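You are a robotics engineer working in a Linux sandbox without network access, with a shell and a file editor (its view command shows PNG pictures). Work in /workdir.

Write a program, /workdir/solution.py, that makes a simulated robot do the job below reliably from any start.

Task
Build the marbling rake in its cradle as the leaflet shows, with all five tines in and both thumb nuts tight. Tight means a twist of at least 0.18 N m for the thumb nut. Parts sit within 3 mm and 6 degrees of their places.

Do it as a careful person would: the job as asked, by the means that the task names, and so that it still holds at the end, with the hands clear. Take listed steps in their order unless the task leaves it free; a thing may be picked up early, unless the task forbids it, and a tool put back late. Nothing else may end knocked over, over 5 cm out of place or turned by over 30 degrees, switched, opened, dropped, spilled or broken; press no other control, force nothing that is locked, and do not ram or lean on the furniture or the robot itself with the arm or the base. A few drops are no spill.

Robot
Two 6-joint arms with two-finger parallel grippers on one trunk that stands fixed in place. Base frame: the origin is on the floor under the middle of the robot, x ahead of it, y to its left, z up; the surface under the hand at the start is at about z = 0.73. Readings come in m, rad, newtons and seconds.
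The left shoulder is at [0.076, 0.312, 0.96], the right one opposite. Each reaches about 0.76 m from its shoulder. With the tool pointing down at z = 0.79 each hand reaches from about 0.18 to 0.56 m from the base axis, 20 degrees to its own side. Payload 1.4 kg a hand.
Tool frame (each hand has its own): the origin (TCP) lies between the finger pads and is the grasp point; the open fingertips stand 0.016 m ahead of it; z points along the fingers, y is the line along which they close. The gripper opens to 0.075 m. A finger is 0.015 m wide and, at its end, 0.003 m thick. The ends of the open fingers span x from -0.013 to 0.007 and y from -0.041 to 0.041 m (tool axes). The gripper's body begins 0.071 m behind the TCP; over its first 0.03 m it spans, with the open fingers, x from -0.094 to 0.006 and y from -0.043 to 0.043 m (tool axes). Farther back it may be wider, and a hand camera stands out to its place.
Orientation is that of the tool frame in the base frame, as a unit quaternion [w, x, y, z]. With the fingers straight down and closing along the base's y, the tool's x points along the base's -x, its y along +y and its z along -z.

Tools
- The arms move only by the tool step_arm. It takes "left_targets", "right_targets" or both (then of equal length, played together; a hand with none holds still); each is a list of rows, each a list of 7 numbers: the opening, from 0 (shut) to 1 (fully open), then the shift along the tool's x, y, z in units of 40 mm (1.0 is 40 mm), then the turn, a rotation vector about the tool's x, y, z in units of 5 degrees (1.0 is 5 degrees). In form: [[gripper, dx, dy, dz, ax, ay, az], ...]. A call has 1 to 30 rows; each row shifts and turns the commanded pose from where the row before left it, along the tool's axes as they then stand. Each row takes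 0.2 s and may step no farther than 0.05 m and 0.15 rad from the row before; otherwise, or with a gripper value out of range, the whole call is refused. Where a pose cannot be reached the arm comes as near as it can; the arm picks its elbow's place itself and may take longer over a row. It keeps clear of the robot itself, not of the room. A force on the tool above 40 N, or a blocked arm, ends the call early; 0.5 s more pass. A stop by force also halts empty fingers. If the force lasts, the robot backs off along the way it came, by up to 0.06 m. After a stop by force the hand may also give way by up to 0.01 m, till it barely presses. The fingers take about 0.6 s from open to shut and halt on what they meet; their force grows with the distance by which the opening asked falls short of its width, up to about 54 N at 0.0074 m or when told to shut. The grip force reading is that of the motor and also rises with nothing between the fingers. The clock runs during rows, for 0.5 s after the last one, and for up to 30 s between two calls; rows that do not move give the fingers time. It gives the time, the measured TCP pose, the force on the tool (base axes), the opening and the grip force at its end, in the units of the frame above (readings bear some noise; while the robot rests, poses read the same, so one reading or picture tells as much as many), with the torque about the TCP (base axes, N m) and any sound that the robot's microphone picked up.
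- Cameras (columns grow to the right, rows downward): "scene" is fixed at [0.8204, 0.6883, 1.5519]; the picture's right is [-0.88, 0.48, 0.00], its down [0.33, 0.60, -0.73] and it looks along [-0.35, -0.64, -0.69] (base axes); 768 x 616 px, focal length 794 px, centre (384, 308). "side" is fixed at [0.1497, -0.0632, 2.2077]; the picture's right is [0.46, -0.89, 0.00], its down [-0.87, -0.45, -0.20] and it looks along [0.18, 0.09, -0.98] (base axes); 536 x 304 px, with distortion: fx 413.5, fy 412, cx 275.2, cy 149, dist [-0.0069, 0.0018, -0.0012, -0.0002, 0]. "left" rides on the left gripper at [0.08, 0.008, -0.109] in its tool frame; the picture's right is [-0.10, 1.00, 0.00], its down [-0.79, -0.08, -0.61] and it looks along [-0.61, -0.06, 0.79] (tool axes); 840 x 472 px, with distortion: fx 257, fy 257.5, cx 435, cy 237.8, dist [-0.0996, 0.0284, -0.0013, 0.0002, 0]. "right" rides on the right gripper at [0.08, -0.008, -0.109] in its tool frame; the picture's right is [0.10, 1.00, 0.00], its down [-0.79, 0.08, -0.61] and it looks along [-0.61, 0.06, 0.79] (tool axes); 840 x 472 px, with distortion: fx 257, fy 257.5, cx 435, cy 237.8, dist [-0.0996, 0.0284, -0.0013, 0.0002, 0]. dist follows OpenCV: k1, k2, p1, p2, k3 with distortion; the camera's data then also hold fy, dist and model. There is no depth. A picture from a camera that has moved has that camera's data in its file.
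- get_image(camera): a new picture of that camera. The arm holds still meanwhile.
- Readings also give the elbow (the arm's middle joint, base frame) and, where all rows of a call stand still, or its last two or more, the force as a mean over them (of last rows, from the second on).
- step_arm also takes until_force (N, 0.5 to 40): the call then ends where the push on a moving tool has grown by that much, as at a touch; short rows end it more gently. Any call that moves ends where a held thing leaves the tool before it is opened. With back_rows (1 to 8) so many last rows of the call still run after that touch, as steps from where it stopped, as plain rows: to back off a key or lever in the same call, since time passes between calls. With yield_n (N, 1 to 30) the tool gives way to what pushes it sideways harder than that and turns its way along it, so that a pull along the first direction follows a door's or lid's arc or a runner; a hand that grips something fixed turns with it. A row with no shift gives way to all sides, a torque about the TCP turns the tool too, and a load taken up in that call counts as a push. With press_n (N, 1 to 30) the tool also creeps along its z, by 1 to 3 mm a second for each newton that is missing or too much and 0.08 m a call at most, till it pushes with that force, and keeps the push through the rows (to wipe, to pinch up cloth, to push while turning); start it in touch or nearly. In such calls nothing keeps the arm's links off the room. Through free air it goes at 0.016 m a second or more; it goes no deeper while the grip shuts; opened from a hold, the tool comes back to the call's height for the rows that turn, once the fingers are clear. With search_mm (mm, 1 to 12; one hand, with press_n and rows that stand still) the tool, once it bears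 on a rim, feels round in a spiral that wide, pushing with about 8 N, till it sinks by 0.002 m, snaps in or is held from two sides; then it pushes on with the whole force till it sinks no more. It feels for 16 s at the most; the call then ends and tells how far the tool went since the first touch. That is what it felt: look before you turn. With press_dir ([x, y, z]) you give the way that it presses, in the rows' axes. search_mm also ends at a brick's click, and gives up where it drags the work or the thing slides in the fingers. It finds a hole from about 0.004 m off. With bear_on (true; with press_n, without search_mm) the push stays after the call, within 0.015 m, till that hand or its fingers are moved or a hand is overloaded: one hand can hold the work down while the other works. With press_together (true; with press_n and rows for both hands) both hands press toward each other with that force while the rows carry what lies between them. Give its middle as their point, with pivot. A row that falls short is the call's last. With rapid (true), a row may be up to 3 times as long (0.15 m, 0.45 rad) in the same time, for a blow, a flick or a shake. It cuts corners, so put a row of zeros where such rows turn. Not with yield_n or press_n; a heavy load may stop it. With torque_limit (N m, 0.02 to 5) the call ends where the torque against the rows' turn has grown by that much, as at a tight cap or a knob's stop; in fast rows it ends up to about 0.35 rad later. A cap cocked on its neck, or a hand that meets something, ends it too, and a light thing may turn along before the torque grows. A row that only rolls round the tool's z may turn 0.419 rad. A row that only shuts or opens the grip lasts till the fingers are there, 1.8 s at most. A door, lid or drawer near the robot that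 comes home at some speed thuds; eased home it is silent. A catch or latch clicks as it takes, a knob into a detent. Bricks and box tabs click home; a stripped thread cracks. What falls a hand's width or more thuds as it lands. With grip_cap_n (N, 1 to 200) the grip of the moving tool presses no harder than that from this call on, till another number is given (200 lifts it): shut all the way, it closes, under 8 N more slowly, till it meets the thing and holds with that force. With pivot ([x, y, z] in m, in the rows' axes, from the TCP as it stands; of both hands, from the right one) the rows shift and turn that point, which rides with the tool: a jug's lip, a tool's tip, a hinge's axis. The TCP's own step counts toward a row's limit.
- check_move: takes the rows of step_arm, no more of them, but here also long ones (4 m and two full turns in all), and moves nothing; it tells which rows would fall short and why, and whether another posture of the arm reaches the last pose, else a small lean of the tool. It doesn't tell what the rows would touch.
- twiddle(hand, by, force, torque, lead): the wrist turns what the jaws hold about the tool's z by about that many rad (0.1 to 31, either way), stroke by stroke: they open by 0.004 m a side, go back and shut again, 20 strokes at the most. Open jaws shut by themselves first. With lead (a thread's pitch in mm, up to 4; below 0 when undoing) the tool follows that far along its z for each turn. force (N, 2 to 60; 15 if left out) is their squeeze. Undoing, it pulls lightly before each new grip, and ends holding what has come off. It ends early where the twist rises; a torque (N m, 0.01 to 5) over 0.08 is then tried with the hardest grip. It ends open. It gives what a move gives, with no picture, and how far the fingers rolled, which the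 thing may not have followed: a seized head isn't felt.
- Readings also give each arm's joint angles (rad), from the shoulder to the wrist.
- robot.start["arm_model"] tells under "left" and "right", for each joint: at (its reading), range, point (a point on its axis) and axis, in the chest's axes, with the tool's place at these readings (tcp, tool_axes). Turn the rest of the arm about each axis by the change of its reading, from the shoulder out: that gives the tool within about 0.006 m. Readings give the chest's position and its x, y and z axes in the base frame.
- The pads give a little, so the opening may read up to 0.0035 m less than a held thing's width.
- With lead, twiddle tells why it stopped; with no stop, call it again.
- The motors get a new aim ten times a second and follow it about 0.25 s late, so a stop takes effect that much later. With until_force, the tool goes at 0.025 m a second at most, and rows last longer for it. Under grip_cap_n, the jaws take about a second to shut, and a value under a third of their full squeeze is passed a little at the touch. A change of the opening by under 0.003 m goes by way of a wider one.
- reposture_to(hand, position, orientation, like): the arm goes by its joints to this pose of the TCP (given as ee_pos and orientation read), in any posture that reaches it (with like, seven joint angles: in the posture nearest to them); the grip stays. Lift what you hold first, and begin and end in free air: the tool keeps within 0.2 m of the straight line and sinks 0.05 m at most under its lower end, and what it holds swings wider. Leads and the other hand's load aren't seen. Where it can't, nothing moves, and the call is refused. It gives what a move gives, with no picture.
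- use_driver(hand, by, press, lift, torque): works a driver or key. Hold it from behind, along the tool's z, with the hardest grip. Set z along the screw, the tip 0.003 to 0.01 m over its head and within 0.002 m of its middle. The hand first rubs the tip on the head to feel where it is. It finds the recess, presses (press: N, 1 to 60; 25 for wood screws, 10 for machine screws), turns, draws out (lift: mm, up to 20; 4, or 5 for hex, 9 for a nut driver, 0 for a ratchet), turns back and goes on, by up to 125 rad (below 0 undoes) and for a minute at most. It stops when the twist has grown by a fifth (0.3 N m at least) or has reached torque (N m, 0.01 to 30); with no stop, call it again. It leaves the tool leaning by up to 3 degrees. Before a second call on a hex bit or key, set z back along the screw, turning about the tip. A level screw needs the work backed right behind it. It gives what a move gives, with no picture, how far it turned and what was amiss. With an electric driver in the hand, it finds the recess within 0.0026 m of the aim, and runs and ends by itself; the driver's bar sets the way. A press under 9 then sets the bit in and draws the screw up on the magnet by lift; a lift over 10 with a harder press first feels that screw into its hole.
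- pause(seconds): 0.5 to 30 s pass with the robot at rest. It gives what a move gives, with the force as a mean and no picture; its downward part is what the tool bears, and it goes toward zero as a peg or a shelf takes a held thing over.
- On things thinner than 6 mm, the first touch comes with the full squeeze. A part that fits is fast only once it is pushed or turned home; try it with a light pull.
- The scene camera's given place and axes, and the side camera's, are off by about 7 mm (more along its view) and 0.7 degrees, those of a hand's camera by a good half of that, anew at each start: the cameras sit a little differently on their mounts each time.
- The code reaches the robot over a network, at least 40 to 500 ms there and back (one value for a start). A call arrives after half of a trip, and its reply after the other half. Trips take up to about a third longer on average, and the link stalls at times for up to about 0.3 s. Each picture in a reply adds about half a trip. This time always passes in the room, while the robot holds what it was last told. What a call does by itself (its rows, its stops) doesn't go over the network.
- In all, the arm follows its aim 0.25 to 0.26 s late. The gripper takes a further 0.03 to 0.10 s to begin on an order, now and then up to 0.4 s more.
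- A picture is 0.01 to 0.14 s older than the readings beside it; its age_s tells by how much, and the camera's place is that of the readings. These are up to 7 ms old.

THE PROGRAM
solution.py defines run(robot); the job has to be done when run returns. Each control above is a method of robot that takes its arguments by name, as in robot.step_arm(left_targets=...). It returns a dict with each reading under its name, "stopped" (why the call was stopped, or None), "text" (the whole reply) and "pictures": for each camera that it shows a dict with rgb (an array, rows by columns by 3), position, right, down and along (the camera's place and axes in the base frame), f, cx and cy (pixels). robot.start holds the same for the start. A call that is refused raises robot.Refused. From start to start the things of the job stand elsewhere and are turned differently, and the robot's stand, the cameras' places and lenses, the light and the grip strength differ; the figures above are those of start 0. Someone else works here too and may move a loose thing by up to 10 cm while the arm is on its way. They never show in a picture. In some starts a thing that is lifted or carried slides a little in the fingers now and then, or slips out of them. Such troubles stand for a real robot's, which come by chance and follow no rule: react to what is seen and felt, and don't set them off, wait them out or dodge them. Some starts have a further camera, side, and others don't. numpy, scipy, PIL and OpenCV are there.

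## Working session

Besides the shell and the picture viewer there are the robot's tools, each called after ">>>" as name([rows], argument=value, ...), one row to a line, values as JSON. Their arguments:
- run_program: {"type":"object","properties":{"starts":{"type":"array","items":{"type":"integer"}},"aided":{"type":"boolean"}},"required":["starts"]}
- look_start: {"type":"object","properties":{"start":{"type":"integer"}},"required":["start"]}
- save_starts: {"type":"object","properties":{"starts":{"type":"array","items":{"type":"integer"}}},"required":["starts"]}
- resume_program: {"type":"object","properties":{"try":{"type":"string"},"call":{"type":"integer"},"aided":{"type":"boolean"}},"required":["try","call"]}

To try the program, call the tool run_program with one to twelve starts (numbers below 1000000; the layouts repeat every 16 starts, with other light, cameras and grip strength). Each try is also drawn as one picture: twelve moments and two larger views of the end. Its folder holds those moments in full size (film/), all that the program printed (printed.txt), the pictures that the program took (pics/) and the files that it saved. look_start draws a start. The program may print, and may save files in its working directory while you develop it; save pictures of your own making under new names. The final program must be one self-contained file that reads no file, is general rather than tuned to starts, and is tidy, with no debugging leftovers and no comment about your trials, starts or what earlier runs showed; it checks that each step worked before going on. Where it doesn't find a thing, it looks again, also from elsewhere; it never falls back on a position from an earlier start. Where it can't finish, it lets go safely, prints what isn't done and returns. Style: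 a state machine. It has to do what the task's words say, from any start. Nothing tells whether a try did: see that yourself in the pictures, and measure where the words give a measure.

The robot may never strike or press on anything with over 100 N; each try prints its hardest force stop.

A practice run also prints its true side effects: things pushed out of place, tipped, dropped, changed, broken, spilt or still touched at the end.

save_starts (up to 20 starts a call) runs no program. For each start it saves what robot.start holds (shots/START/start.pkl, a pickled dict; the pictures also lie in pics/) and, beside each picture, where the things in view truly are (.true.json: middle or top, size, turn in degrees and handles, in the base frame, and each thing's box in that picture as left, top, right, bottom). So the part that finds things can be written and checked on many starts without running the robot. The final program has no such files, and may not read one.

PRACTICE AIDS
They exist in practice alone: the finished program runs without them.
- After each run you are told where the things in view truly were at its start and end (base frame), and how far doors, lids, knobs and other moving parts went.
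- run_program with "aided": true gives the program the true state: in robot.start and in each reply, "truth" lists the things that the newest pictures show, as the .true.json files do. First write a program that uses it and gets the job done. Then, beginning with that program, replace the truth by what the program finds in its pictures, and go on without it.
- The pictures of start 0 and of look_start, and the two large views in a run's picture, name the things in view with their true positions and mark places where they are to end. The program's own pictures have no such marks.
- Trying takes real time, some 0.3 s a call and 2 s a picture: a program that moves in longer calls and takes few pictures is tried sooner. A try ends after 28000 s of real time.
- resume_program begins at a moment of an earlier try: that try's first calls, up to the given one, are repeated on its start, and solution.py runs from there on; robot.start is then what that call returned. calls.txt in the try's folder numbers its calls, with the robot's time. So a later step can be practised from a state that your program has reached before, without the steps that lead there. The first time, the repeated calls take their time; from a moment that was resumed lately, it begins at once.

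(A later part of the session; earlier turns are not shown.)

>>> run_program(starts=[66,79,73,71,82,83,98,99,95,68,70,74])

```text
start 66: the program ran to its end; ended at 1872 s after 808 calls; force stops 0; side effects: none; picture: runs/028_start66/film.png
truly, at the start (base frame, m): round tine middle [0.47, 0.17, 0.775], turned -90.0 degrees; round tine middle [0.47, 0.115, 0.775], turned -90.0 degrees; round tine middle [0.47, -0.27, 0.775], turned -90.0 degrees; flat tine middle [0.53, 0.145, 0.775], turned -90.0 degrees; flat tine middle [0.47, -0.215, 0.775], turned -90.0 degrees; handle bar middle [0.615, -0.05, 0.765], turned -90.0 degrees; thumb nut middle [0.438, -0.119, 0.749], turned 86.0 degrees; thumb nut middle [0.537, -0.013, 0.749], turned -120.0 degrees; rake head middle [0.505, -0.05, 0.804], turned -90.0 degrees; purple poured coaster middle [0.515, 0.495, 0.734], turned -86.0 degrees; rake parts board middle [0.54, -0.05, 0.761], turned -90.0 degrees
truly, at the end (base frame, m): round tine middle [0.506, 0.002, 0.777], turned -12.0 degrees; round tine middle [0.505, -0.05, 0.777], turned -158.0 degrees; round tine middle [0.506, -0.102, 0.777], turned 122.0 degrees; flat tine middle [0.506, -0.024, 0.777], turned -90.0 degrees; flat tine middle [0.506, -0.076, 0.777], turned -90.0 degrees; handle bar middle [0.506, -0.049, 0.833], turned -90.0 degrees; thumb nut middle [0.506, -0.128, 0.827], turned 12.0 degrees; thumb nut middle [0.506, 0.028, 0.827], turned -179.0 degrees; purple poured coaster middle [0.515, 0.495, 0.734], turned -86.0 degrees; orange poured coaster middle [0.525, -0.59, 0.734], turned -93.0 degrees
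Setback: the thumb nut is not where it was
Setback: the flat tine has not gone home
The rake is built and both thumb nuts are tight.
  calls 808 time 3679

start 79: the program ran to its end; ended at 1451 s after 727 calls; force stops 0; side effects: none; picture: runs/028_start79/film.png
truly, at the start (base frame, m): round tine middle [0.52, 0.22, 0.775], turned -90.0 degrees; round tine middle [0.52, 0.165, 0.775], turned -90.0 degrees; round tine middle [0.52, -0.22, 0.775], turned -90.0 degrees; flat tine middle [0.58, 0.195, 0.775], turned -90.0 degrees; flat tine middle [0.52, -0.165, 0.775], turned -90.0 degrees; handle bar middle [0.677, 0.017, 0.765], turned -116.0 degrees; thumb nut middle [0.424, 0.002, 0.738], turned -169.0 degrees; thumb nut middle [0.525, 0.006, 0.749], turned -178.0 degrees; rake head middle [0.555, 0.0, 0.804], turned -90.0 degrees; purple poured coaster middle [0.565, 0.545, 0.734], turned -86.0 degrees; rake parts board middle [0.59, 0.0, 0.761], turned -90.0 degrees
truly, at the end (base frame, m): round tine middle [0.555, 0.053, 0.777], turned -42.0 degrees; round tine middle [0.556, 0.0, 0.777], turned -102.0 degrees; round tine middle [0.555, -0.052, 0.777], turned -111.0 degrees; flat tine middle [0.556, 0.026, 0.777], turned -90.0 degrees; flat tine middle [0.556, -0.026, 0.777], turned -90.0 degrees; handle bar middle [0.556, 0.001, 0.833], turned -90.0 degrees; thumb nut middle [0.555, -0.078, 0.827], turned 159.0 degrees; thumb nut middle [0.556, 0.078, 0.827], turned 116.0 degrees; purple poured coaster middle [0.565, 0.545, 0.734], turned -86.0 degrees; orange poured coaster middle [0.575, -0.54, 0.734], turned -93.0 degrees
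The rake is built and both thumb nuts are tight.
  calls 727 time 3176

start 73: the program did not end by itself; ended at 228 s after 110 calls; force stops 0; side effects: none; picture: runs/028_start73/film.png
truly, at the start (base frame, m): round tine middle [0.52, 0.22, 0.775], turned -90.0 degrees; round tine middle [0.52, 0.165, 0.775], turned -90.0 degrees; round tine middle [0.52, -0.22, 0.775], turned -90.0 degrees; flat tine middle [0.58, 0.195, 0.775], turned -90.0 degrees; flat tine middle [0.52, -0.165, 0.775], turned -90.0 degrees; handle bar middle [0.663, -0.057, 0.765], turned -107.0 degrees; thumb nut middle [0.441, 0.051, 0.738], turned 68.0 degrees; thumb nut middle [0.474, -0.055, 0.749], turned -130.0 degrees; rake head middle [0.555, 0.0, 0.804], turned -90.0 degrees; purple poured coaster middle [0.565, 0.545, 0.734], turned -86.0 degrees; rake parts board middle [0.59, 0.0, 0.761], turned -90.0 degrees
truly, at the end (base frame, m): round tine middle [0.554, 0.053, 0.777], turned -79.0 degrees; round tine middle [0.555, 0.0, 0.777], turned -104.0 degrees; round tine middle [0.555, -0.052, 0.777], turned -105.0 degrees; flat tine middle [0.58, 0.195, 0.775], turned -90.0 degrees; flat tine middle [0.52, -0.165, 0.775], turned -90.0 degrees; handle bar middle [0.663, -0.057, 0.765], turned -107.0 degrees; thumb nut middle [0.441, 0.051, 0.738], turned 68.0 degrees; thumb nut middle [0.474, -0.055, 0.749], turned -130.0 degrees; rake head middle [0.555, 0.0, 0.804], turned -90.0 degrees; rake parts board middle [0.59, 0.0, 0.761], turned -90.0 degrees; rake leaflet middle [0.869, -0.068, 0.863], turned -88.0 degrees; purple poured coaster middle [0.565, 0.545, 0.734], turned -86.0 degrees

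start 71: the program did not end by itself; ended at 212 s after 124 calls; force stops 0; side effects: none; picture: runs/028_start71/film.png
truly, at the start (base frame, m): round tine middle [0.47, 0.12, 0.775], turned -90.0 degrees; round tine middle [0.47, 0.065, 0.775], turned -90.0 degrees; round tine middle [0.47, -0.32, 0.775], turned -90.0 degrees; flat tine middle [0.53, 0.095, 0.775], turned -90.0 degrees; flat tine middle [0.47, -0.265, 0.775], turned -90.0 degrees; handle bar middle [0.626, -0.085, 0.765], turned -56.0 degrees; thumb nut middle [0.606, 0.168, 0.749], turned -171.0 degrees; thumb nut middle [0.402, -0.023, 0.742], turned 98.0 degrees; rake head middle [0.505, -0.1, 0.804], turned -90.0 degrees; purple poured coaster middle [0.515, 0.445, 0.734], turned -86.0 degrees; rake parts board middle [0.54, -0.1, 0.761], turned -90.0 degrees
truly, at the end (base frame, m): round tine middle [0.505, -0.047, 0.777], turned -91.0 degrees; round tine middle [0.505, -0.099, 0.777], turned -105.0 degrees; round tine middle [0.504, -0.152, 0.777], turned -132.0 degrees; flat tine middle [0.53, 0.095, 0.775], turned -90.0 degrees; flat tine middle [0.47, -0.265, 0.775], turned -90.0 degrees; handle bar middle [0.626, -0.085, 0.765], turned -56.0 degrees; thumb nut middle [0.606, 0.168, 0.749], turned -171.0 degrees; thumb nut middle [0.403, -0.023, 0.742], turned 99.0 degrees; rake head middle [0.505, -0.1, 0.804], turned -90.0 degrees; rake parts board middle [0.54, -0.1, 0.761], turned -90.0 degrees; rake leaflet middle [0.831, -0.073, 0.863], turned -90.0 degrees; purple poured coaster middle [0.515, 0.445, 0.734], turned -86.0 degrees

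start 82: the program ran to its end; ended at 1386 s after 704 calls; force stops 0; side effects: none; picture: runs/028_start82/film.png
truly, at the start (base frame, m): round tine middle [0.47, 0.17, 0.775], turned -90.0 degrees; round tine middle [0.47, 0.115, 0.775], turned -90.0 degrees; round tine middle [0.47, -0.27, 0.775], turned -90.0 degrees; flat tine middle [0.53, 0.145, 0.775], turned -90.0 degrees; flat tine middle [0.47, -0.215, 0.775], turned -90.0 degrees; handle bar middle [0.615, -0.05, 0.765], turned -90.0 degrees; thumb nut middle [0.438, -0.119, 0.749], turned 86.0 degrees; thumb nut middle [0.537, -0.013, 0.749], turned -120.0 degrees; rake head middle [0.505, -0.05, 0.804], turned -90.0 degrees; rake parts board middle [0.54, -0.05, 0.761], turned -90.0 degrees
truly, at the end (base frame, m): round tine middle [0.505, 0.002, 0.777], turned -48.0 degrees; round tine middle [0.506, -0.05, 0.777], turned -57.0 degrees; flat tine middle [0.506, -0.024, 0.777], turned -91.0 degrees; flat tine middle [0.506, -0.076, 0.777], turned -90.0 degrees; handle bar middle [0.506, -0.051, 0.833], turned -90.0 degrees; thumb nut middle [0.506, -0.128, 0.827], turned 9.0 degrees; thumb nut middle [0.506, 0.028, 0.827], turned -44.0 degrees; purple poured coaster middle [0.515, 0.495, 0.734], turned -86.0 degrees; orange poured coaster middle [0.525, -0.59, 0.734], turned -93.0 degrees
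The rake is built and both thumb nuts are tight.
  calls 704 time 3041

start 83: the program ran to its end; ended at 1398 s after 676 calls; force stops 0; side effects: none; picture: runs/028_start83/film.png
truly, at the start (base frame, m): round tine middle [0.52, 0.22, 0.775], turned -90.0 degrees; round tine middle [0.52, 0.165, 0.775], turned -90.0 degrees; round tine middle [0.52, -0.22, 0.775], turned -90.0 degrees; flat tine middle [0.58, 0.195, 0.775], turned -90.0 degrees; flat tine middle [0.52, -0.165, 0.775], turned -90.0 degrees; handle bar middle [0.583, 0.299, 0.761], turned -12.0 degrees; thumb nut middle [0.607, 0.074, 0.749], turned 97.0 degrees; thumb nut middle [0.479, 0.021, 0.749], turned -142.0 degrees; rake head middle [0.555, 0.0, 0.804], turned -90.0 degrees; rake parts board middle [0.59, 0.0, 0.761], turned -90.0 degrees; purple poured coaster middle [0.565, 0.545, 0.734], turned -86.0 degrees
truly, at the end (base frame, m): round tine middle [0.556, 0.052, 0.777], turned -101.0 degrees; round tine middle [0.556, 0.0, 0.777], turned -153.0 degrees; round tine middle [0.556, -0.052, 0.777], turned -79.0 degrees; flat tine middle [0.556, 0.026, 0.777], turned -90.0 degrees; flat tine middle [0.556, -0.026, 0.777], turned -90.0 degrees; handle bar middle [0.556, 0.001, 0.833], turned -89.0 degrees; thumb nut middle [0.555, -0.078, 0.827], turned -79.0 degrees; thumb nut middle [0.556, 0.078, 0.827], turned 154.0 degrees; purple poured coaster middle [0.565, 0.545, 0.734], turned -86.0 degrees; orange poured coaster middle [0.575, -0.54, 0.734], turned -93.0 degrees
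The rake is built and both thumb nuts are tight.
  calls 676 time 3077

start 98: the program ran to its end; ended at 1607 s after 842 calls; force stops 0; side effects: none; picture: runs/028_start98/film.png
truly, at the start (base frame, m): round tine middle [0.47, 0.17, 0.775], turned -90.0 degrees; round tine middle [0.47, 0.115, 0.775], turned -90.0 degrees; round tine middle [0.47, -0.27, 0.775], turned -90.0 degrees; flat tine middle [0.53, 0.145, 0.775], turned -90.0 degrees; flat tine middle [0.47, -0.215, 0.775], turned -90.0 degrees; handle bar middle [0.615, -0.05, 0.765], turned -90.0 degrees; thumb nut middle [0.438, -0.119, 0.749], turned 86.0 degrees; thumb nut middle [0.537, -0.013, 0.749], turned -120.0 degrees; rake head middle [0.505, -0.05, 0.804], turned -90.0 degrees; rake parts board middle [0.54, -0.05, 0.761], turned -90.0 degrees
truly, at the end (base frame, m): round tine middle [0.506, 0.003, 0.777], turned -81.0 degrees; round tine middle [0.506, -0.049, 0.777], turned -150.0 degrees; round tine middle [0.506, -0.101, 0.777], turned -168.0 degrees; flat tine middle [0.506, -0.024, 0.777], turned -91.0 degrees; flat tine middle [0.506, -0.076, 0.777], turned -90.0 degrees; handle bar middle [0.506, -0.049, 0.833], turned -90.0 degrees; thumb nut middle [0.505, -0.128, 0.827], turned 8.0 degrees; thumb nut middle [0.506, 0.028, 0.827], turned 11.0 degrees; purple poured coaster middle [0.515, 0.495, 0.734], turned -86.0 degrees; orange poured coaster middle [0.525, -0.59, 0.734], turned -93.0 degrees
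Setback: the round tine does not go into its place
The rake is built and both thumb nuts are tight.
  calls 842 time 3634

start 99: the program ran to its end; ended at 1434 s after 670 calls; force stops 0; side effects: none; picture: runs/028_start99/film.png
truly, at the start (base frame, m): round tine middle [0.52, 0.22, 0.775], turned -90.0 degrees; round tine middle [0.52, 0.165, 0.775], turned -90.0 degrees; round tine middle [0.52, -0.22, 0.775], turned -90.0 degrees; flat tine middle [0.58, 0.195, 0.775], turned -90.0 degrees; flat tine middle [0.52, -0.165, 0.775], turned -90.0 degrees; handle bar middle [0.583, 0.299, 0.761], turned -12.0 degrees; thumb nut middle [0.607, 0.074, 0.749], turned 97.0 degrees; thumb nut middle [0.479, 0.021, 0.749], turned -142.0 degrees; rake head middle [0.555, 0.0, 0.804], turned -90.0 degrees; purple poured coaster middle [0.565, 0.545, 0.734], turned -86.0 degrees; rake parts board middle [0.59, 0.0, 0.761], turned -90.0 degrees
truly, at the end (base frame, m): round tine middle [0.555, 0.052, 0.777], turned -82.0 degrees; round tine middle [0.556, 0.0, 0.777], turned -169.0 degrees; round tine middle [0.556, -0.052, 0.777], turned -146.0 degrees; flat tine middle [0.556, 0.026, 0.777], turned -90.0 degrees; flat tine middle [0.556, -0.026, 0.777], turned -90.0 degrees; handle bar middle [0.556, 0.0, 0.833], turned -90.0 degrees; thumb nut middle [0.556, 0.078, 0.827], turned -66.0 degrees; thumb nut middle [0.555, -0.078, 0.827], turned 177.0 degrees; purple poured coaster middle [0.565, 0.545, 0.734], turned -86.0 degrees; orange poured coaster middle [0.575, -0.54, 0.734], turned -93.0 degrees
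The rake is built and both thumb nuts are tight.
  calls 670 time 3173

start 95: the program ran to its end; ended at 1438 s after 650 calls; force stops 0; side effects: none; picture: runs/028_start95/film.png
truly, at the start (base frame, m): round tine middle [0.52, 0.22, 0.775], turned -90.0 degrees; round tine middle [0.52, 0.165, 0.775], turned -90.0 degrees; round tine middle [0.52, -0.22, 0.775], turned -90.0 degrees; flat tine middle [0.58, 0.195, 0.775], turned -90.0 degrees; flat tine middle [0.52, -0.165, 0.775], turned -90.0 degrees; handle bar middle [0.677, 0.017, 0.765], turned -116.0 degrees; thumb nut middle [0.424, 0.002, 0.738], turned -169.0 degrees; thumb nut middle [0.525, 0.006, 0.749], turned -178.0 degrees; rake head middle [0.555, 0.0, 0.804], turned -90.0 degrees; purple poured coaster middle [0.565, 0.545, 0.734], turned -86.0 degrees; rake parts board middle [0.59, 0.0, 0.761], turned -90.0 degrees
truly, at the end (base frame, m): round tine middle [0.556, 0.052, 0.777], turned -56.0 degrees; round tine middle [0.555, 0.0, 0.777], turned -55.0 degrees; round tine middle [0.555, -0.052, 0.777], turned 112.0 degrees; flat tine middle [0.556, 0.026, 0.777], turned -89.0 degrees; flat tine middle [0.555, -0.026, 0.777], turned -90.0 degrees; handle bar middle [0.556, -0.001, 0.833], turned -90.0 degrees; thumb nut middle [0.555, -0.078, 0.827], turned 151.0 degrees; thumb nut middle [0.556, 0.078, 0.827], turned 112.0 degrees; purple poured coaster middle [0.565, 0.545, 0.734], turned -86.0 degrees; orange poured coaster middle [0.575, -0.54, 0.734], turned -93.0 degrees
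The rake is built and both thumb nuts are tight.
  calls 650 time 3123

start 68: the program ran to its end; ended at 1190 s after 611 calls; force stops 0; side effects: none; picture: runs/028_start68/film.png
truly, at the start (base frame, m): round tine middle [0.47, 0.27, 0.775], turned -90.0 degrees; round tine middle [0.47, 0.215, 0.775], turned -90.0 degrees; round tine middle [0.47, -0.17, 0.775], turned -90.0 degrees; flat tine middle [0.53, 0.245, 0.775], turned -90.0 degrees; flat tine middle [0.47, -0.115, 0.775], turned -90.0 degrees; handle bar middle [0.597, -0.215, 0.765], turned -84.0 degrees; thumb nut middle [0.468, 0.35, 0.738], turned -46.0 degrees; thumb nut middle [0.445, 0.173, 0.749], turned 41.0 degrees; rake head middle [0.505, 0.05, 0.804], turned -90.0 degrees; rake parts board middle [0.54, 0.05, 0.761], turned -90.0 degrees
truly, at the end (base frame, m): round tine middle [0.506, 0.102, 0.777], turned -94.0 degrees; round tine middle [0.505, 0.05, 0.777], turned -77.0 degrees; round tine middle [0.505, -0.002, 0.777], turned -104.0 degrees; flat tine middle [0.505, 0.076, 0.777], turned -90.0 degrees; flat tine middle [0.505, 0.024, 0.777], turned -90.0 degrees; handle bar middle [0.505, 0.05, 0.833], turned -90.0 degrees; thumb nut middle [0.506, 0.128, 0.827], turned -52.0 degrees; thumb nut middle [0.505, -0.028, 0.827], turned -5.0 degrees; orange poured coaster middle [0.525, -0.49, 0.734], turned -93.0 degrees; purple poured coaster middle [0.515, 0.595, 0.734], turned -86.0 degrees
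The rake is built and both thumb nuts are tight.
  calls 611 time 2643

start 70: the program ran to its end; ended at 1307 s after 641 calls; force stops 0; side effects: none; picture: runs/028_start70/film.png
truly, at the start (base frame, m): round tine middle [0.52, 0.22, 0.775], turned -90.0 degrees; round tine middle [0.52, 0.165, 0.775], turned -90.0 degrees; round tine middle [0.52, -0.22, 0.775], turned -90.0 degrees; flat tine middle [0.58, 0.195, 0.775], turned -90.0 degrees; flat tine middle [0.52, -0.165, 0.775], turned -90.0 degrees; handle bar middle [0.629, -0.126, 0.765], turned 178.0 degrees; thumb nut middle [0.471, 0.187, 0.749], turned -21.0 degrees; thumb nut middle [0.454, -0.008, 0.741], turned -82.0 degrees; purple poured coaster middle [0.565, 0.545, 0.734], turned -86.0 degrees; orange poured coaster middle [0.575, -0.54, 0.734], turned -93.0 degrees
truly, at the end (base frame, m): round tine middle [0.556, 0.053, 0.777], turned 27.0 degrees; round tine middle [0.556, 0.001, 0.777], turned -115.0 degrees; round tine middle [0.556, -0.051, 0.777], turned -83.0 degrees; flat tine middle [0.556, 0.026, 0.777], turned -89.0 degrees; flat tine middle [0.556, -0.026, 0.777], turned -90.0 degrees; handle bar middle [0.557, 0.001, 0.833], turned 90.0 degrees; thumb nut middle [0.556, 0.078, 0.827], turned -93.0 degrees; thumb nut middle [0.556, -0.078, 0.827], turned -103.0 degrees; orange poured coaster middle [0.575, -0.54, 0.734], turned -93.0 degrees; purple poured coaster middle [0.565, 0.545, 0.734], turned -86.0 degrees
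The rake is built and both thumb nuts are tight.
  calls 641 time 2920

start 74: the program did not end by itself; ended at 196 s after 122 calls; force stops 0; side effects: none; picture: runs/028_start74/film.png
truly, at the start (base frame, m): round tine middle [0.47, 0.12, 0.775], turned -90.0 degrees; round tine middle [0.47, 0.065, 0.775], turned -90.0 degrees; round tine middle [0.47, -0.32, 0.775], turned -90.0 degrees; flat tine middle [0.53, 0.095, 0.775], turned -90.0 degrees; flat tine middle [0.47, -0.265, 0.775], turned -90.0 degrees; handle bar middle [0.372, -0.018, 0.761], turned -49.0 degrees; thumb nut middle [0.588, 0.16, 0.749], turned -110.0 degrees; thumb nut middle [0.615, -0.246, 0.749], turned 60.0 degrees; rake head middle [0.505, -0.1, 0.804], turned -90.0 degrees; purple poured coaster middle [0.515, 0.445, 0.734], turned -86.0 degrees; rake parts board middle [0.54, -0.1, 0.761], turned -90.0 degrees
truly, at the end (base frame, m): round tine middle [0.505, -0.047, 0.777], turned -90.0 degrees; round tine middle [0.505, -0.1, 0.777], turned -90.0 degrees; round tine middle [0.505, -0.151, 0.777], turned -135.0 degrees; flat tine middle [0.53, 0.095, 0.775], turned -90.0 degrees; flat tine middle [0.47, -0.265, 0.775], turned -90.0 degrees; handle bar middle [0.372, -0.018, 0.761], turned -49.0 degrees; thumb nut middle [0.588, 0.16, 0.749], turned -110.0 degrees; thumb nut middle [0.615, -0.246, 0.749], turned 60.0 degrees; rake head middle [0.505, -0.1, 0.804], turned -90.0 degrees; rake parts board middle [0.54, -0.1, 0.761], turned -90.0 degrees; rake leaflet middle [0.812, -0.147, 0.863], turned -88.0 degrees; purple poured coaster middle [0.515, 0.445, 0.734], turned -86.0 degrees
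```

```bash
cd /workdir; for s in 73 71 74; do echo "--- $s"; ls -la runs/028_start$s | head -12; cat runs/028_start$s/printed.txt | tail -5; tail -5 runs/028_start$s/dev.txt; tail -3 runs/028_start$s/calls.txt; done; free -g; nproc; df -h /workdir /tmp; cat /sys/fs/cgroup/memory.max /sys/fs/cgroup/memory.events /sys/fs/cgroup/memory.peak 2>/dev/null; dmesg 2>/dev/null | tail -5
```

```text
--- 73
total 1264
drwxr-xr-x   4 agent agent    4096 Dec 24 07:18 .
drwxr-xr-x 117 agent agent    4096 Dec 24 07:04 ..
-rw-r--r--   1 agent agent    2216 Jan  1  1970 calls.txt
-rw-r--r--   1 agent agent    5561 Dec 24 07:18 dev.txt
drwxr-xr-x   2 agent agent    4096 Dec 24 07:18 film
-rw-r--r--   1 agent agent 1143669 Jan  1  1970 film.png
drwxr-xr-x   2 agent agent    4096 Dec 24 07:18 pics
-rw-r--r--   1 agent agent       0 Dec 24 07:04 printed.txt
-rw-r--r--   1 agent agent  118342 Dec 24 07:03 solution.py
46 r let_down c107 0.77  [-0.1 -0.1  0.1] held 0.81 [ 0.  -0.1 -0.   1.9  0.2 -1.7] at [  0.  -51.2 795.4]
   down to=-52.5 off=[-49.7]
47 r fit c110 0.78  [ 0.   0.2 -0.5] 
     measure round 0.78/45 [ 0.1 -0.1 -0.2 -1.1 -0.5 -0. ] at [  0.3 -51.5 794.8]
== CHOOSE round tine c110 t854
108 224.7 s step_arm
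109 227.0 s step_arm
110 227.6 s get_image
--- 71
total 1360
drwxr-xr-x   4 agent agent    4096 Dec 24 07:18 .
drwxr-xr-x 117 agent agent    4096 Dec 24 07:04 ..
-rw-r--r--   1 agent agent    2503 Jan  1  1970 calls.txt
-rw-r--r--   1 agent agent    6008 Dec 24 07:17 dev.txt
drwxr-xr-x   2 agent agent    4096 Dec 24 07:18 film
-rw-r--r--   1 agent agent 1242756 Jan  1  1970 film.png
drwxr-xr-x   2 agent agent    4096 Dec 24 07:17 pics
-rw-r--r--   1 agent agent       0 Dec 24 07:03 printed.txt
-rw-r--r--   1 agent agent  118342 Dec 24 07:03 solution.py
50 r let_down c121 0.74  [-0.1  0.1  0.2] held 0.65 [-0.1  0.  -0.  -0.7 -0.3  0.4] at [ -0.3 -52.1 794.8]
   down to=-52.5 off=[-50.2]
51 r fit c124 0.75  [-0.2 -0.  -1.4] 
     measure round 0.80/35 [-0.3 -0.3 -0.7 -0.2  0.1 -0.2] at [ -0.8 -52.2 794.4]
== CHOOSE round tine c124 t847
122 209.0 s step_arm
123 211.1 s step_arm
124 211.5 s get_image
--- 74
total 1296
drwxr-xr-x   4 agent agent    4096 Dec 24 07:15 .
drwxr-xr-x 117 agent agent    4096 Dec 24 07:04 ..
-rw-r--r--   1 agent agent    2457 Jan  1  1970 calls.txt
-rw-r--r--   1 agent agent    6009 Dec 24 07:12 dev.txt
drwxr-xr-x   2 agent agent    4096 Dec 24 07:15 film
-rw-r--r--   1 agent agent 1179249 Jan  1  1970 film.png
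drwxr-xr-x   2 agent agent    4096 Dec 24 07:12 pics
-rw-r--r--   1 agent agent       0 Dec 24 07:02 printed.txt
-rw-r--r--   1 agent agent  118342 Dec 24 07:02 solution.py
49 r let_down c119 0.86  [-0.3 -0.3 -0.3] held 0.65 [-0.   0.1 -0.  -2.2  0.4  1.4] at [  0.6 -51.9 794.6]
   down to=-52.5 off=[-50.3]
50 r fit c122 0.89  [-0.3 -0.3 -1.1] 
     measure round 0.78/33 [-0.   0.  -0.9  0.1 -0.4 -0. ] at [  0.5 -52.  794.1]
== CHOOSE round tine c122 t620
120 194.0 s step_arm
121 195.9 s step_arm
122 196.1 s get_image
               total        used        free      shared  buff/cache   available
Mem:               3           0           3           0           0           3
Swap:              0           0           0
2
Filesystem      Size  Used Avail Use% Mounted on
/dev/vda        252G   15G   67G  19% /
/dev/vda        252G   15G   67G  19% /
```

```bash
cd /workdir && cat src/b_vision.py src/b_search.py
```

```text
# ---------------------------------------------------------------- pictures

class View:
    """A picture with its lens, the camera's pose, the doubt in that pose and the robot's parts that block the view."""

    def __init__(self, picture):
        self.rgb = np.asarray(picture["rgb"])
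        self.size = np.array(self.rgb.shape[1::-1])
        self.pose = pose_of(picture["position"], np.array([picture["right"], picture["down"], picture["along"]]).T)
        self.focal = np.array([picture["f"], picture.get("fy", picture["f"])], float)
        self.centre = np.array([picture["cx"], picture["cy"]]) - 0.5
        self.lens = np.array(picture.get("dist", np.zeros(5)), float)
        self.tone = cv2.GaussianBlur(np.sqrt(self.rgb.astype(np.float32) / 255), (0, 0), 0.7)
        self.blockers, self.placed, self.doubt = [], True, np.zeros((6, 6))
        self._directions = None
        grain = np.median(np.linalg.norm(np.diff(self.tone[::3], axis=1)[:, 1::3], axis=2))
        self.faint = float(np.clip(3.5 * grain, 0.008, 0.03))

    @property
    def eye(self):
        return self.pose[:3, 3]

    def project(self, points):
        local = (points - self.eye) @ self.pose[:3, :3]
        depth = np.maximum(local[..., 2], 1e-3)
        x, y = np.clip(local[..., 0] / depth, -3, 3), np.clip(local[..., 1] / depth, -3, 3)
        k1, k2, p1, p2, k3 = self.lens
        r2 = x * x + y * y
        gain = 1 + r2 * (k1 + r2 * (k2 + r2 * k3))
        return np.stack([x * gain + 2 * p1 * x * y + p2 * (r2 + 2 * x * x),
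                         y * gain + p1 * (r2 + 2 * y * y) + 2 * p2 * x * y], -1) * self.focal + self.centre

    def rays(self, pixels):
        matrix = np.array([[self.focal[0], 0, self.centre[0]], [0, self.focal[1], self.centre[1]], [0, 0, 1]])
        flat = cv2.undistortPointsIter(np.array(pixels, float).reshape(-1, 1, 2), matrix, self.lens, None, None,
                                       (cv2.TERM_CRITERIA_COUNT, 40, 0)).reshape(-1, 2)
        rays = np.c_[flat, np.ones(len(flat))] @ self.pose[:3, :3].T
        return rays / np.linalg.norm(rays, axis=1, keepdims=True)

    def frames(self, points, border=4):
        """Which points fall within the picture."""
        pixels = self.project(points)
        ahead = (points - self.eye) @ self.pose[:3, 2] > 0.02
        return ahead & (pixels > border).all(-1) & (pixels < self.size - 1 - border).all(-1)

    def unhidden(self, points, bodies, margin=0.5 * MM):
        free = np.ones(len(points), bool)
        for shape, pose in bodies:
            back = inverse(pose)
            free[free] = ~shape.hides(carry(back, points[free]), carry(back, self.eye), margin)
        return free

    def shows(self, points, bodies):
        return self.frames(points) & self.unhidden(points, bodies + self.blockers)

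    def doubt_at(self, point):
        """The covariance of the camera's twist, taken about another point."""
        lever = np.eye(6)
        lever[:3, 3:] = np.cross(np.eye(3), point - self.eye).T
        return lever @ self.doubt @ lever.T

    def normals(self, points, tangents):
        """The normals in the picture of edges that run through the points along the tangents."""
        step = self.project(points + 1e-4 * tangents) - self.project(points)
        return step[..., ::-1] * [-1, 1] / (np.linalg.norm(step, axis=-1, keepdims=True) + 1e-12)

    def cover(self, pieces, margin):
        """A mask of the pixels that show any of the convex pieces, widened by so many pixels."""
        mask = np.zeros(self.rgb.shape[:2], np.uint8)
        for vertices in pieces:
            points = np.vstack([vertices, *((1 - share) * vertices + share * vertices[k] for share in (1 / 3, 2 / 3)
                                            for k in range(0, len(vertices), len(vertices) // 8 + 1))])
            points = points[(points - self.eye) @ self.pose[:3, 2] > 0.01]
            if len(points):
                cv2.fillConvexPoly(mask, cv2.convexHull(self.project(points).round().astype(np.int32)), 1)
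        return cv2.dilate(mask, np.ones((2 * margin + 1,) * 2, np.uint8)) > 0

    def edge_samples(self, shape, pose, others=(), border=4):
        """Points and tangents of a shape's edges that this picture should show, a few pixels apart."""
        eye = carry(inverse(pose), self.eye)
        chosen = np.flatnonzero(shape.outline(eye))
        chosen = chosen[self.frames(carry(pose, shape.points[chosen]), border)]
        points, tangents = carry(pose, shape.points[chosen]), shape.tangents[chosen] @ pose[:3, :3].T
        slope = np.arctan2(*self.normals(points, tangents).T) % np.pi
        cells = np.c_[self.project(points) // 4, slope // 0.8]
        order = np.argsort(np.linalg.norm(points - self.eye, axis=1))
        seen = order[~shape.hides(shape.points[chosen[order]], eye, -0.1 * MM)]
        seen = seen[np.unique(cells[seen], axis=0, return_index=True)[1]]
        seen = seen[self.unhidden(points[seen], others, 0.0)]
        seen = seen[self.unhidden(points[seen], self.blockers, 1.2 * MM)]
        return points[seen], tangents[seen]

    def edges_near(self, pixels, normals, reach):
        """For each pixel the offsets along its normal of the three strongest edges, and their weights."""
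        offsets = np.arange(-reach - 1, reach + 1.01, 0.5)
        across = normals[:, ::-1] * [1, -1]
        profile = 0
        for aside in (-1.2, 0, 1.2):
            spots = np.float32(pixels[:, None] + aside * across[:, None] + offsets[:, None] * normals[:, None])
            profile = profile + cv2.remap(self.tone, spots, None, cv2.INTER_CUBIC, borderMode=cv2.BORDER_REPLICATE) / 3
        contrast = np.linalg.norm(profile[:, 2:] - profile[:, :-2], axis=2)
        slope = np.linalg.norm(profile[:, 2:] ** 2 - profile[:, :-2] ** 2, axis=2)
        before, here, after = slope[:, :-2], slope[:, 1:-1], slope[:, 2:]
        strength = np.where((here >= before) & (here > after), contrast[:, 1:-1], 0)
        curvature = np.minimum(before - 2 * here + after, -1e-9)
        places = offsets[2:-2] + 0.25 * np.clip((before - after) / curvature, -1, 1)
        best = np.argsort(-strength, axis=1)[:, :3]
        strength = np.take_along_axis(strength, best, 1)
        return np.take_along_axis(places, best, 1), np.clip((strength / self.faint - 0.5) / 1.5, 0, 1)

    def directions(self, blur):
        """The edges' directions as doubled angles, blurred."""
        if self._directions is None:
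            smooth = cv2.GaussianBlur(self.tone, (0, 0), 0.8)
            gx, gy = (cv2.Sobel(smooth, cv2.CV_32F, *order) / 8 for order in ((1, 0), (0, 1)))
            xx, yy, xy = (gx * gx).sum(2), (gy * gy).sum(2), (gx * gy).sum(2)
            self._directions = np.dstack([xx - yy, 2 * xy]) / (xx + yy + self.faint ** 2)[..., None]
        return cv2.GaussianBlur(self._directions, (0, 0), blur)


def doubled(normals):
    """Unit vectors at twice their angle, so that opposite ones become alike."""
    x, y = normals[..., 0], normals[..., 1]
    return np.stack([x * x - y * y, 2 * x * y], -1)


def look_up(image, pixels):
    """The image's values at pixels of the shape (rows, columns, 2); zero outside it."""
    pixels = pixels.astype(np.float32)
    return np.concatenate([cv2.remap(image, pixels[k:k + 30000], None, cv2.INTER_LINEAR)
                           for k in range(0, len(pixels), 30000)])


def twisted(points, twists, centre):
    """The points under each of several twists."""
    return (points - centre) @ turn(twists[:, 3:]).transpose(0, 2, 1) + centre + twists[:, None, :3]


class Fit:
    """Aligns a shape's edges with those in some pictures, by a twist about a centre.

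    Of the count of edge points that should be in view, support is the share that the pictures bear out.
    """

    WIDE_BLURS, NARROW_BLURS = (8, 6, 4, 4, 3, 3, 2, 1.5), (4, 3, 2, 1.5)

    def __init__(self, shape, pose, views, prior, centre=None, others=()):
        self.shape, self.start, self.views, self.prior, self.others = shape, pose, views, prior, others
        self.centre = pose[:3, 3].copy() if centre is None else np.array(centre)
        self.twist = np.zeros(6)
        self.information = np.zeros((6, 6))
        self.support, self.count = 0.0, 0

    @property
    def pose(self):
        return displaced(self.start, self.twist, self.centre)

    @property
    def covariance(self):
        return np.linalg.inv(self.information + np.linalg.inv(self.prior))

    def _samples(self, border):
        """Per picture: the visible edge points, carried back to the starting pose, and their normals."""
        pose = self.pose
        back = self.start @ inverse(pose)
        for view in self.views:
            points, tangents = view.edge_samples(self.shape, pose, self.others, border)
            if len(points) > 3:
                yield view, carry(back, points), view.normals(points, tangents)

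    def search(self, blurs, seed, tries=900):
        """A rough search through the prior's range, by drawing twists and keeping the best."""
        random = np.random.RandomState(seed)
        samples = []
        for view, points, normals in self._samples(-20):
            few = random.permutation(len(points))[:200]
            samples.append((view, points[few], doubled(normals[few])))
        if not samples:
            return self
        mean, covariance, stiffness = self.twist, self.prior, np.linalg.inv(self.prior)
        for blur in blurs:
            twists = random.multivariate_normal(mean, covariance, tries)
            score = sum((look_up(view.directions(blur), view.project(twisted(points, twists, self.centre))) * way)
                        .sum(2).mean(1) for view, points, way in samples) / len(samples)
            score -= 0.002 * (twists @ stiffness * twists).sum(1)
            best = twists[np.argsort(-score)[:tries // 22]]
            mean, covariance = best.mean(0), 1.5 * np.cov(best.T) + 0.03 * covariance
        self.twist = mean
        return self

    def refine(self, reach=4.0):
        """Robust least squares on the distances between the shape's edges and the pictures'."""
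        stiffness = np.linalg.inv(self.prior)
        nudges = np.vstack([np.zeros(6), 1e-5 * np.eye(6)])
        for reach, widths in ((reach, np.linspace(reach / 2, 1.0, 5)), (2.0, (0.7, 0.5, 0.5))):
            found = []
            for view, points, normals in self._samples(4):
                pixels = view.project(twisted(points, self.twist[None], self.centre)[0])
                offsets, weights = view.edges_near(pixels, normals, reach)
                found.append((view, points, normals, (pixels * normals).sum(1)[:, None] + offsets, weights))
            if not found:
                self.information, self.support, self.count = np.zeros((6, 6)), 0.0, 0
                return self
            for width in widths:
                self.information, pull, hits = np.zeros((6, 6)), np.zeros(6), []
                for view, points, normals, places, weights in found:
                    reached = (view.project(twisted(points, self.twist + nudges, self.centre)) * normals).sum(2)
                    slopes = (reached[1:] - reached[0]).T / 1e-5
                    misses = reached[0][:, None] - places
                    shares = weights / (1 + (misses / width) ** 2) ** 2
                    pick = shares.argmax(1)[:, None]
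                    miss, share, weight = (np.take_along_axis(a, pick, 1)[:, 0] for a in (misses, shares, weights))
                    share = np.sqrt(share * weight)
                    self.information += slopes.T @ (slopes * share[:, None])
                    pull += slopes.T @ (share * miss)
                    hits.append(np.minimum(2 * weight, 1) * (abs(miss) < 0.8))
                self.twist = self.twist - np.linalg.solve(self.information + stiffness, pull + stiffness @ self.twist)
        hits = np.concatenate(hits)
        self.support, self.count = float(hits.mean()), len(hits)
        return self

    def solve(self, good, searches, blurs):
        """Refines from the starting pose, and searches more widely while the edges do not bear it out."""
        self.refine()
        best = (self.support, self.count, self.twist, self.information)
        for seed in range(searches):
            if best[0] >= good:
                break
            self.twist = np.zeros(6)
            self.search(blurs, seed).refine()
            if self.support > best[0]:
                best = (self.support, self.count, self.twist, self.information)
        self.support, self.count, self.twist, self.information = best
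        return self


def locate_jig(view, slack):
    """The jig's pose in the frame of a picture's camera data, which may be off by the angle slack, or None."""
    spots = np.array(list(itertools.product(np.arange(0.36, 0.72, 0.008), np.arange(-0.32, 0.32, 0.008))))
    directions, candidates = view.directions(3.5), []
    for yaw in np.arange(-24, 25, 4) * DEG:
        pose = flat_pose(0.53, 0, 0, yaw)
        points, tangents = view.edge_samples(JIG, pose, border=-200)
        if not len(points):
            continue
        few = np.random.RandomState(0).permutation(len(points))[:220]
        ways = doubled(view.normals(points[few], tangents[few]))
        moved = points[few] + np.c_[spots - pose[:2, 3], np.zeros(len(spots))][:, None]
        scores = (look_up(directions, view.project(moved)) * ways).sum(2).mean(1)
        candidates += [(scores[k], flat_pose(*spots[k], 0, yaw)) for k in np.argsort(-scores)[:2]]
    for _, pose in sorted(candidates, key=lambda c: -c[0])[:4]:
        fit = Fit(JIG, pose, [view], spread(0.012, (slack, slack, 0.04)), carry(pose, JIG_MIDDLE))
        fit.solve(0.7, 2, Fit.WIDE_BLURS)
        if fit.support > 0.5 and fit.count > 250:
            return fit.pose
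    return None


def fingertip_pixel(grey, expected):
    """Where a dark fingertip ends against a brighter background near the expected pixel, or None."""
    zoom, (left, top) = 8, expected.round().astype(int) - 22
    patch = cv2.resize(grey[top:top + 44, left:left + 44], None, fx=zoom, fy=zoom, interpolation=cv2.INTER_CUBIC)
    dark, bright = np.percentile(patch, 3), np.median(patch[:len(patch) // 2])
    _, labels, stats, _ = cv2.connectedComponentsWithStats((patch < (dark + bright) / 2).astype(np.uint8))
    if bright < 1.45 * dark or len(stats) < 2:
        return None
    rows, columns = np.nonzero(labels == 1 + stats[1:, cv2.CC_STAT_AREA].argmax())
    tip, lower = (columns[rows == rows.min() + int(depth * zoom)] for depth in (1.5, 7))
    if rows.min() < zoom or not 2 * zoom < len(tip) < 7 * zoom or not 5 * zoom < len(lower) < 13 * zoom:
        return None
    return (np.array([tip.mean(), rows.min() - 0.5]) + 0.5) / zoom - 0.5 + [left, top]


# ---------------------------------------------------------------- finding loose parts

# A part's colour: rows (brightness, red over green, green over blue, offset) that are all above zero on it.
# The three are logarithms, taken against the grey board in the same picture.
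TINTS = {"round": [(0, -10, 0, -3.0)],
         "flat": [(0, 0, 10, -6.8)],
         "handle": [(0, 20, 0, -3.5), (0, 20, -20, 1.3), (-10, 0, 0, -0.8)],
         "nut": [(-6, 0, 0, -2.2), (-2, -20, 0, 2.2), (0, 10, 0, 2.5), (-7, 0, -20, 0.8)]}
# How a part may come to rest: turns about its x and y in degrees.
RESTS = {"round": [(0, -84), (0, 0), (0, 180)],
         "flat": [(0, -84), (84, 0), (0, 0), (0, 180)],
         "handle": [(0, 0), (0, 100)],
         "nut": [(0, 0), (0, 35), (0, 90), (0, 180)]}
HOLES = {kind: [flat_pose(x, y, POST_Z) for owner, x, y in POSTS if owner == kind]
         + [flat_pose(0, y, RAKE_Z) for y in ys] for kind, ys in SEAT_YS.items()}
# The corners of the part of the table that is searched.
FIELD = np.array([(-0.36, -0.48), (0.22, 0.48)])
BOARD_POINTS = box(np.arange(-0.08, 0.151, 0.01), np.arange(-0.27, 0.271, 0.01), (BOARD_Z,))


def pieces_of(bodies):
    return [carry(pose, piece) for shape, pose in bodies for piece in shape.pieces]


def ground_under(points):
    x, y = points[..., 0], points[..., 1]
    return np.where((x > BOARD_X[0]) & (x < BOARD_X[1]) & (abs(y) < BOARD_Y[1]), BOARD_Z, TABLE_Z)


class Search:
    """Seeks a kind of part in any pose, by its colour and its edges in several pictures."""

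    def __init__(self, kind, things):
        self.kind, self.shape, self.things = kind, SHAPES[kind], things
        self.points, self.normals = self.shape.surface(90, 1 if kind in SEAT_YS else 2)
        self.middle, self.size = self.points.mean(0), np.linalg.norm(self.shape.high - self.shape.low)
        self.corners = np.vstack(self.shape.pieces)
        self.corners = self.corners[np.unique((self.corners / (5 * MM)).round(), axis=0, return_index=True)[1]]
        self.random = np.random.RandomState(0)
        self.pictures = []

    def add(self, view):
        """Takes in a picture: +1 where it shows the part's colour, -1 where not, and 0 where it cannot tell."""
        board = BOARD_POINTS[view.shows(BOARD_POINTS + MM * UP, [(JIG, np.eye(4))] + self.things)]
        if len(board) < 20 or not view.placed:
            return
        red, green, blue = np.moveaxis(2 * np.log(view.tone + 0.02), 2, 0)
        tints = np.dstack([(red + green + blue) / 3, red - green, green - blue])
        tints -= np.median(look_up(tints, view.project(board)[None])[0], axis=0)
        rows = np.array(TINTS[self.kind], np.float32)
        signs = (tints @ rows[:, :3].T + rows[:, 3]).min(2).clip(-1, 1)
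        alike = pieces_of(thing for thing in self.things if thing[0] is self.shape)
        if self.kind == "nut":
            alike += DARK_PIECES
        signs[view.cover(pieces_of(view.blockers), 4) | view.cover(alike, 2)] = 0
        signs[view.cover(JIG.pieces[1:] + pieces_of(self.things), 1) & (signs < 0)] = 0
        self.pictures.append((view, signs))

    def colour_score(self, poses, pictures):
        """For each pose, how far the part would lie on its colour, and rest on the ground."""
        points, normals = carry_each(poses, self.points), self.normals @ poses[:, :3, :3].transpose(0, 2, 1)
        total, weights = 0.0, 0.5
        for view, signs in pictures:
            sights = view.eye - carry_each(poses, self.middle[None])
            distances = np.linalg.norm(sights[:, 0], axis=1)
            shares = 4 * (normals * sights).sum(2).clip(0) / distances[:, None]
            seen = look_up(signs, view.project(points))
            weight = np.minimum(view.focal[0] / distances / 1300, 1.5)
            total = total + weight * (shares * seen).mean(1)
            weights = weights + 0.5 * weight * (shares * abs(seen)).mean(1)
        corners = carry_each(poses, self.corners)
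        gaps = (corners[..., 2] - ground_under(corners)).min(1)
        return total / weights * (1 - np.clip(gaps / 0.04, 0, 0.3)) + np.minimum(gaps + 1.5 * MM, 0) / 0.01

    def edge_score(self, poses, pictures, blur):
        """For each pose, how far the part's outline would run along edges in the pictures."""
        total, order = 0.0, self.random.permutation(len(self.shape.points))
        for view, _ in pictures:
            eyes = np.einsum("kij,ki->kj", poses[:, :3, :3], view.eye - poses[:, :3, 3])
            chosen = order[np.argsort(~self.shape.outline(eyes)[:, order], axis=1, kind="stable")[:, :80]]
            points = carry_each(poses, self.shape.points[chosen])
            ways = doubled(view.normals(points, self.shape.tangents[chosen] @ poses[:, :3, :3].transpose(0, 2, 1)))
            total = total + (look_up(view.directions(blur), view.project(points)) * ways).sum(2).mean(1)
        return total / len(pictures)

    def attitudes(self, count, rests):
        """Axes in which the part may lie, near one of the ways in which it comes to rest."""
        random, rests = self.random, np.array(rests) * DEG
        wobble = random.normal(size=(count, 3)) * random.choice((0.02, 0.12, 0.3), (count, 1), p=(0.45, 0.35, 0.2))
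        return (turn(UP * random.uniform(0, 2 * np.pi, (count, 1))) @ turn(wobble)
                @ turn(np.c_[rests[random.randint(len(rests), size=count)], np.zeros(count)]))

    def guesses(self, view, signs, count):
        """Poses that would put the part on pixels of its colour."""
        pixels = np.argwhere(signs > 0.5)[:, ::-1]
        if len(pixels) < 8:
            return np.zeros((0, 4, 4))
        count *= 4
        rays = view.rays(pixels[self.random.randint(len(pixels), size=count)])
        axes = self.attitudes(count, RESTS[self.kind])
        offsets = np.einsum("kij,kj->ki", axes, self.points[self.random.randint(len(self.points), size=count)])
        heights = self.random.choice((TABLE_Z, BOARD_Z, RAKE_Z, 0.82), count, p=(0.4, 0.45, 0.075, 0.075))
        heights += offsets[:, 2] - (axes[:, 2] @ self.corners.T).min(1)
        places = view.eye + rays * ((view.eye[2] - heights) / np.maximum(-rays[:, 2], 0.01))[:, None] - offsets
        inside = ((places[:, :2] > FIELD[0]) & (places[:, :2] < FIELD[1])).all(1)
        return poses_of(places, axes)[inside][:count // 4]

    def evolve(self, poses, score, steps, kept):
        """Keeps the best poses and shakes them by steps in mm; gives the best pose and its score."""
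        for step in np.multiply(steps, MM):
            best = poses[np.argsort(-score(poses, step))[:kept]]
            poses = np.repeat(best, 7, axis=0)
            shakes = self.random.normal(size=(len(poses), 6)) * step * self.random.uniform(0, 1.5, (len(poses), 1))
            axes = turn(shakes[:, 3:] * 2.5 / self.size) @ poses[:, :3, :3]
            middles = carry_each(poses, self.middle[None])[:, 0] + shakes[:, :3]
            poses = np.vstack([best, poses_of(middles - axes @ self.middle, axes)])
        scores = score(poses, steps[-1] * MM)
        return poses[scores.argmax()], scores.max()

    def roughly(self):
        """The most likely pose by colour alone, and its score; None where no picture shows the colour."""
        guesses = [self.guesses(*picture, 4000 // len(self.pictures)) for picture in self.pictures]
        if not any(len(poses) for poses in guesses):
            return None, 0.0
        return self.evolve(np.vstack(guesses), lambda poses, _: self.colour_score(poses, self.pictures),
                           (6, 5, 4, 3, 2, 2, 1), 100)

    def close_pictures(self, pose):
        """Up to three pictures that show the part in this pose well, the best first."""
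        points, rated = carry(pose, self.points[::3]) + 2 * MM * UP, []
        for view, signs in self.pictures:
            share = view.shows(points, [(JIG, np.eye(4))] + self.things).mean()
            rated.append((share * view.focal[0] / np.linalg.norm(view.eye - points.mean(0)), view, signs))
        rated.sort(key=lambda entry: -entry[0])
        return [(view, signs) for worth, view, signs in rated[:3] if worth > 36 / min(self.size, 0.06)]

    def rule_out(self, pose):
        """Disregards from now on the colour that the part would show in this pose."""
        for view, signs in self.pictures:
            signs[view.cover(pieces_of([(self.shape, pose)]), 2) & (signs > 0)] = 0

    def exactly(self, pose, pictures):
        """The fit of the part's edges near a rough pose, whose axes may be wrong."""
        def score(poses, step):
            return self.colour_score(poses, pictures) + 4 * self.edge_score(poses, pictures, 1 + 600 * step)

        def fit_from(start, prior):
            return Fit(self.shape, start, [view for view, _ in pictures], prior, carry(start, self.middle),
                       [(JIG, np.eye(4))] + self.things).refine(3)

        fits, middle = [], carry(pose, self.middle)
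        for hole in HOLES.get(self.kind, ()):
            if np.linalg.norm(carry(hole, self.middle) - middle) < 0.012:
                fit = fit_from(hole, spread(0.5 * MM, 0.003))
                if fit.support > 0.7:
                    return fit
        for axes in [np.tile(pose[:3, :3], (40, 1, 1))] + [self.attitudes(600, [rest]) for rest in RESTS[self.kind]]:
            poses = poses_of(middle - axes @ self.middle + self.random.normal(size=(len(axes), 3)) * 1.5 * MM, axes)
            best, _ = self.evolve(poses, score, (3, 2, 2, 1.5, 1, 0.7, 0.5), 40)
            fits.append(fit_from(best, spread(2 * MM, 0.06)))
        return max(fits, key=lambda fit: fit.support * fit.count ** 0.3)
```

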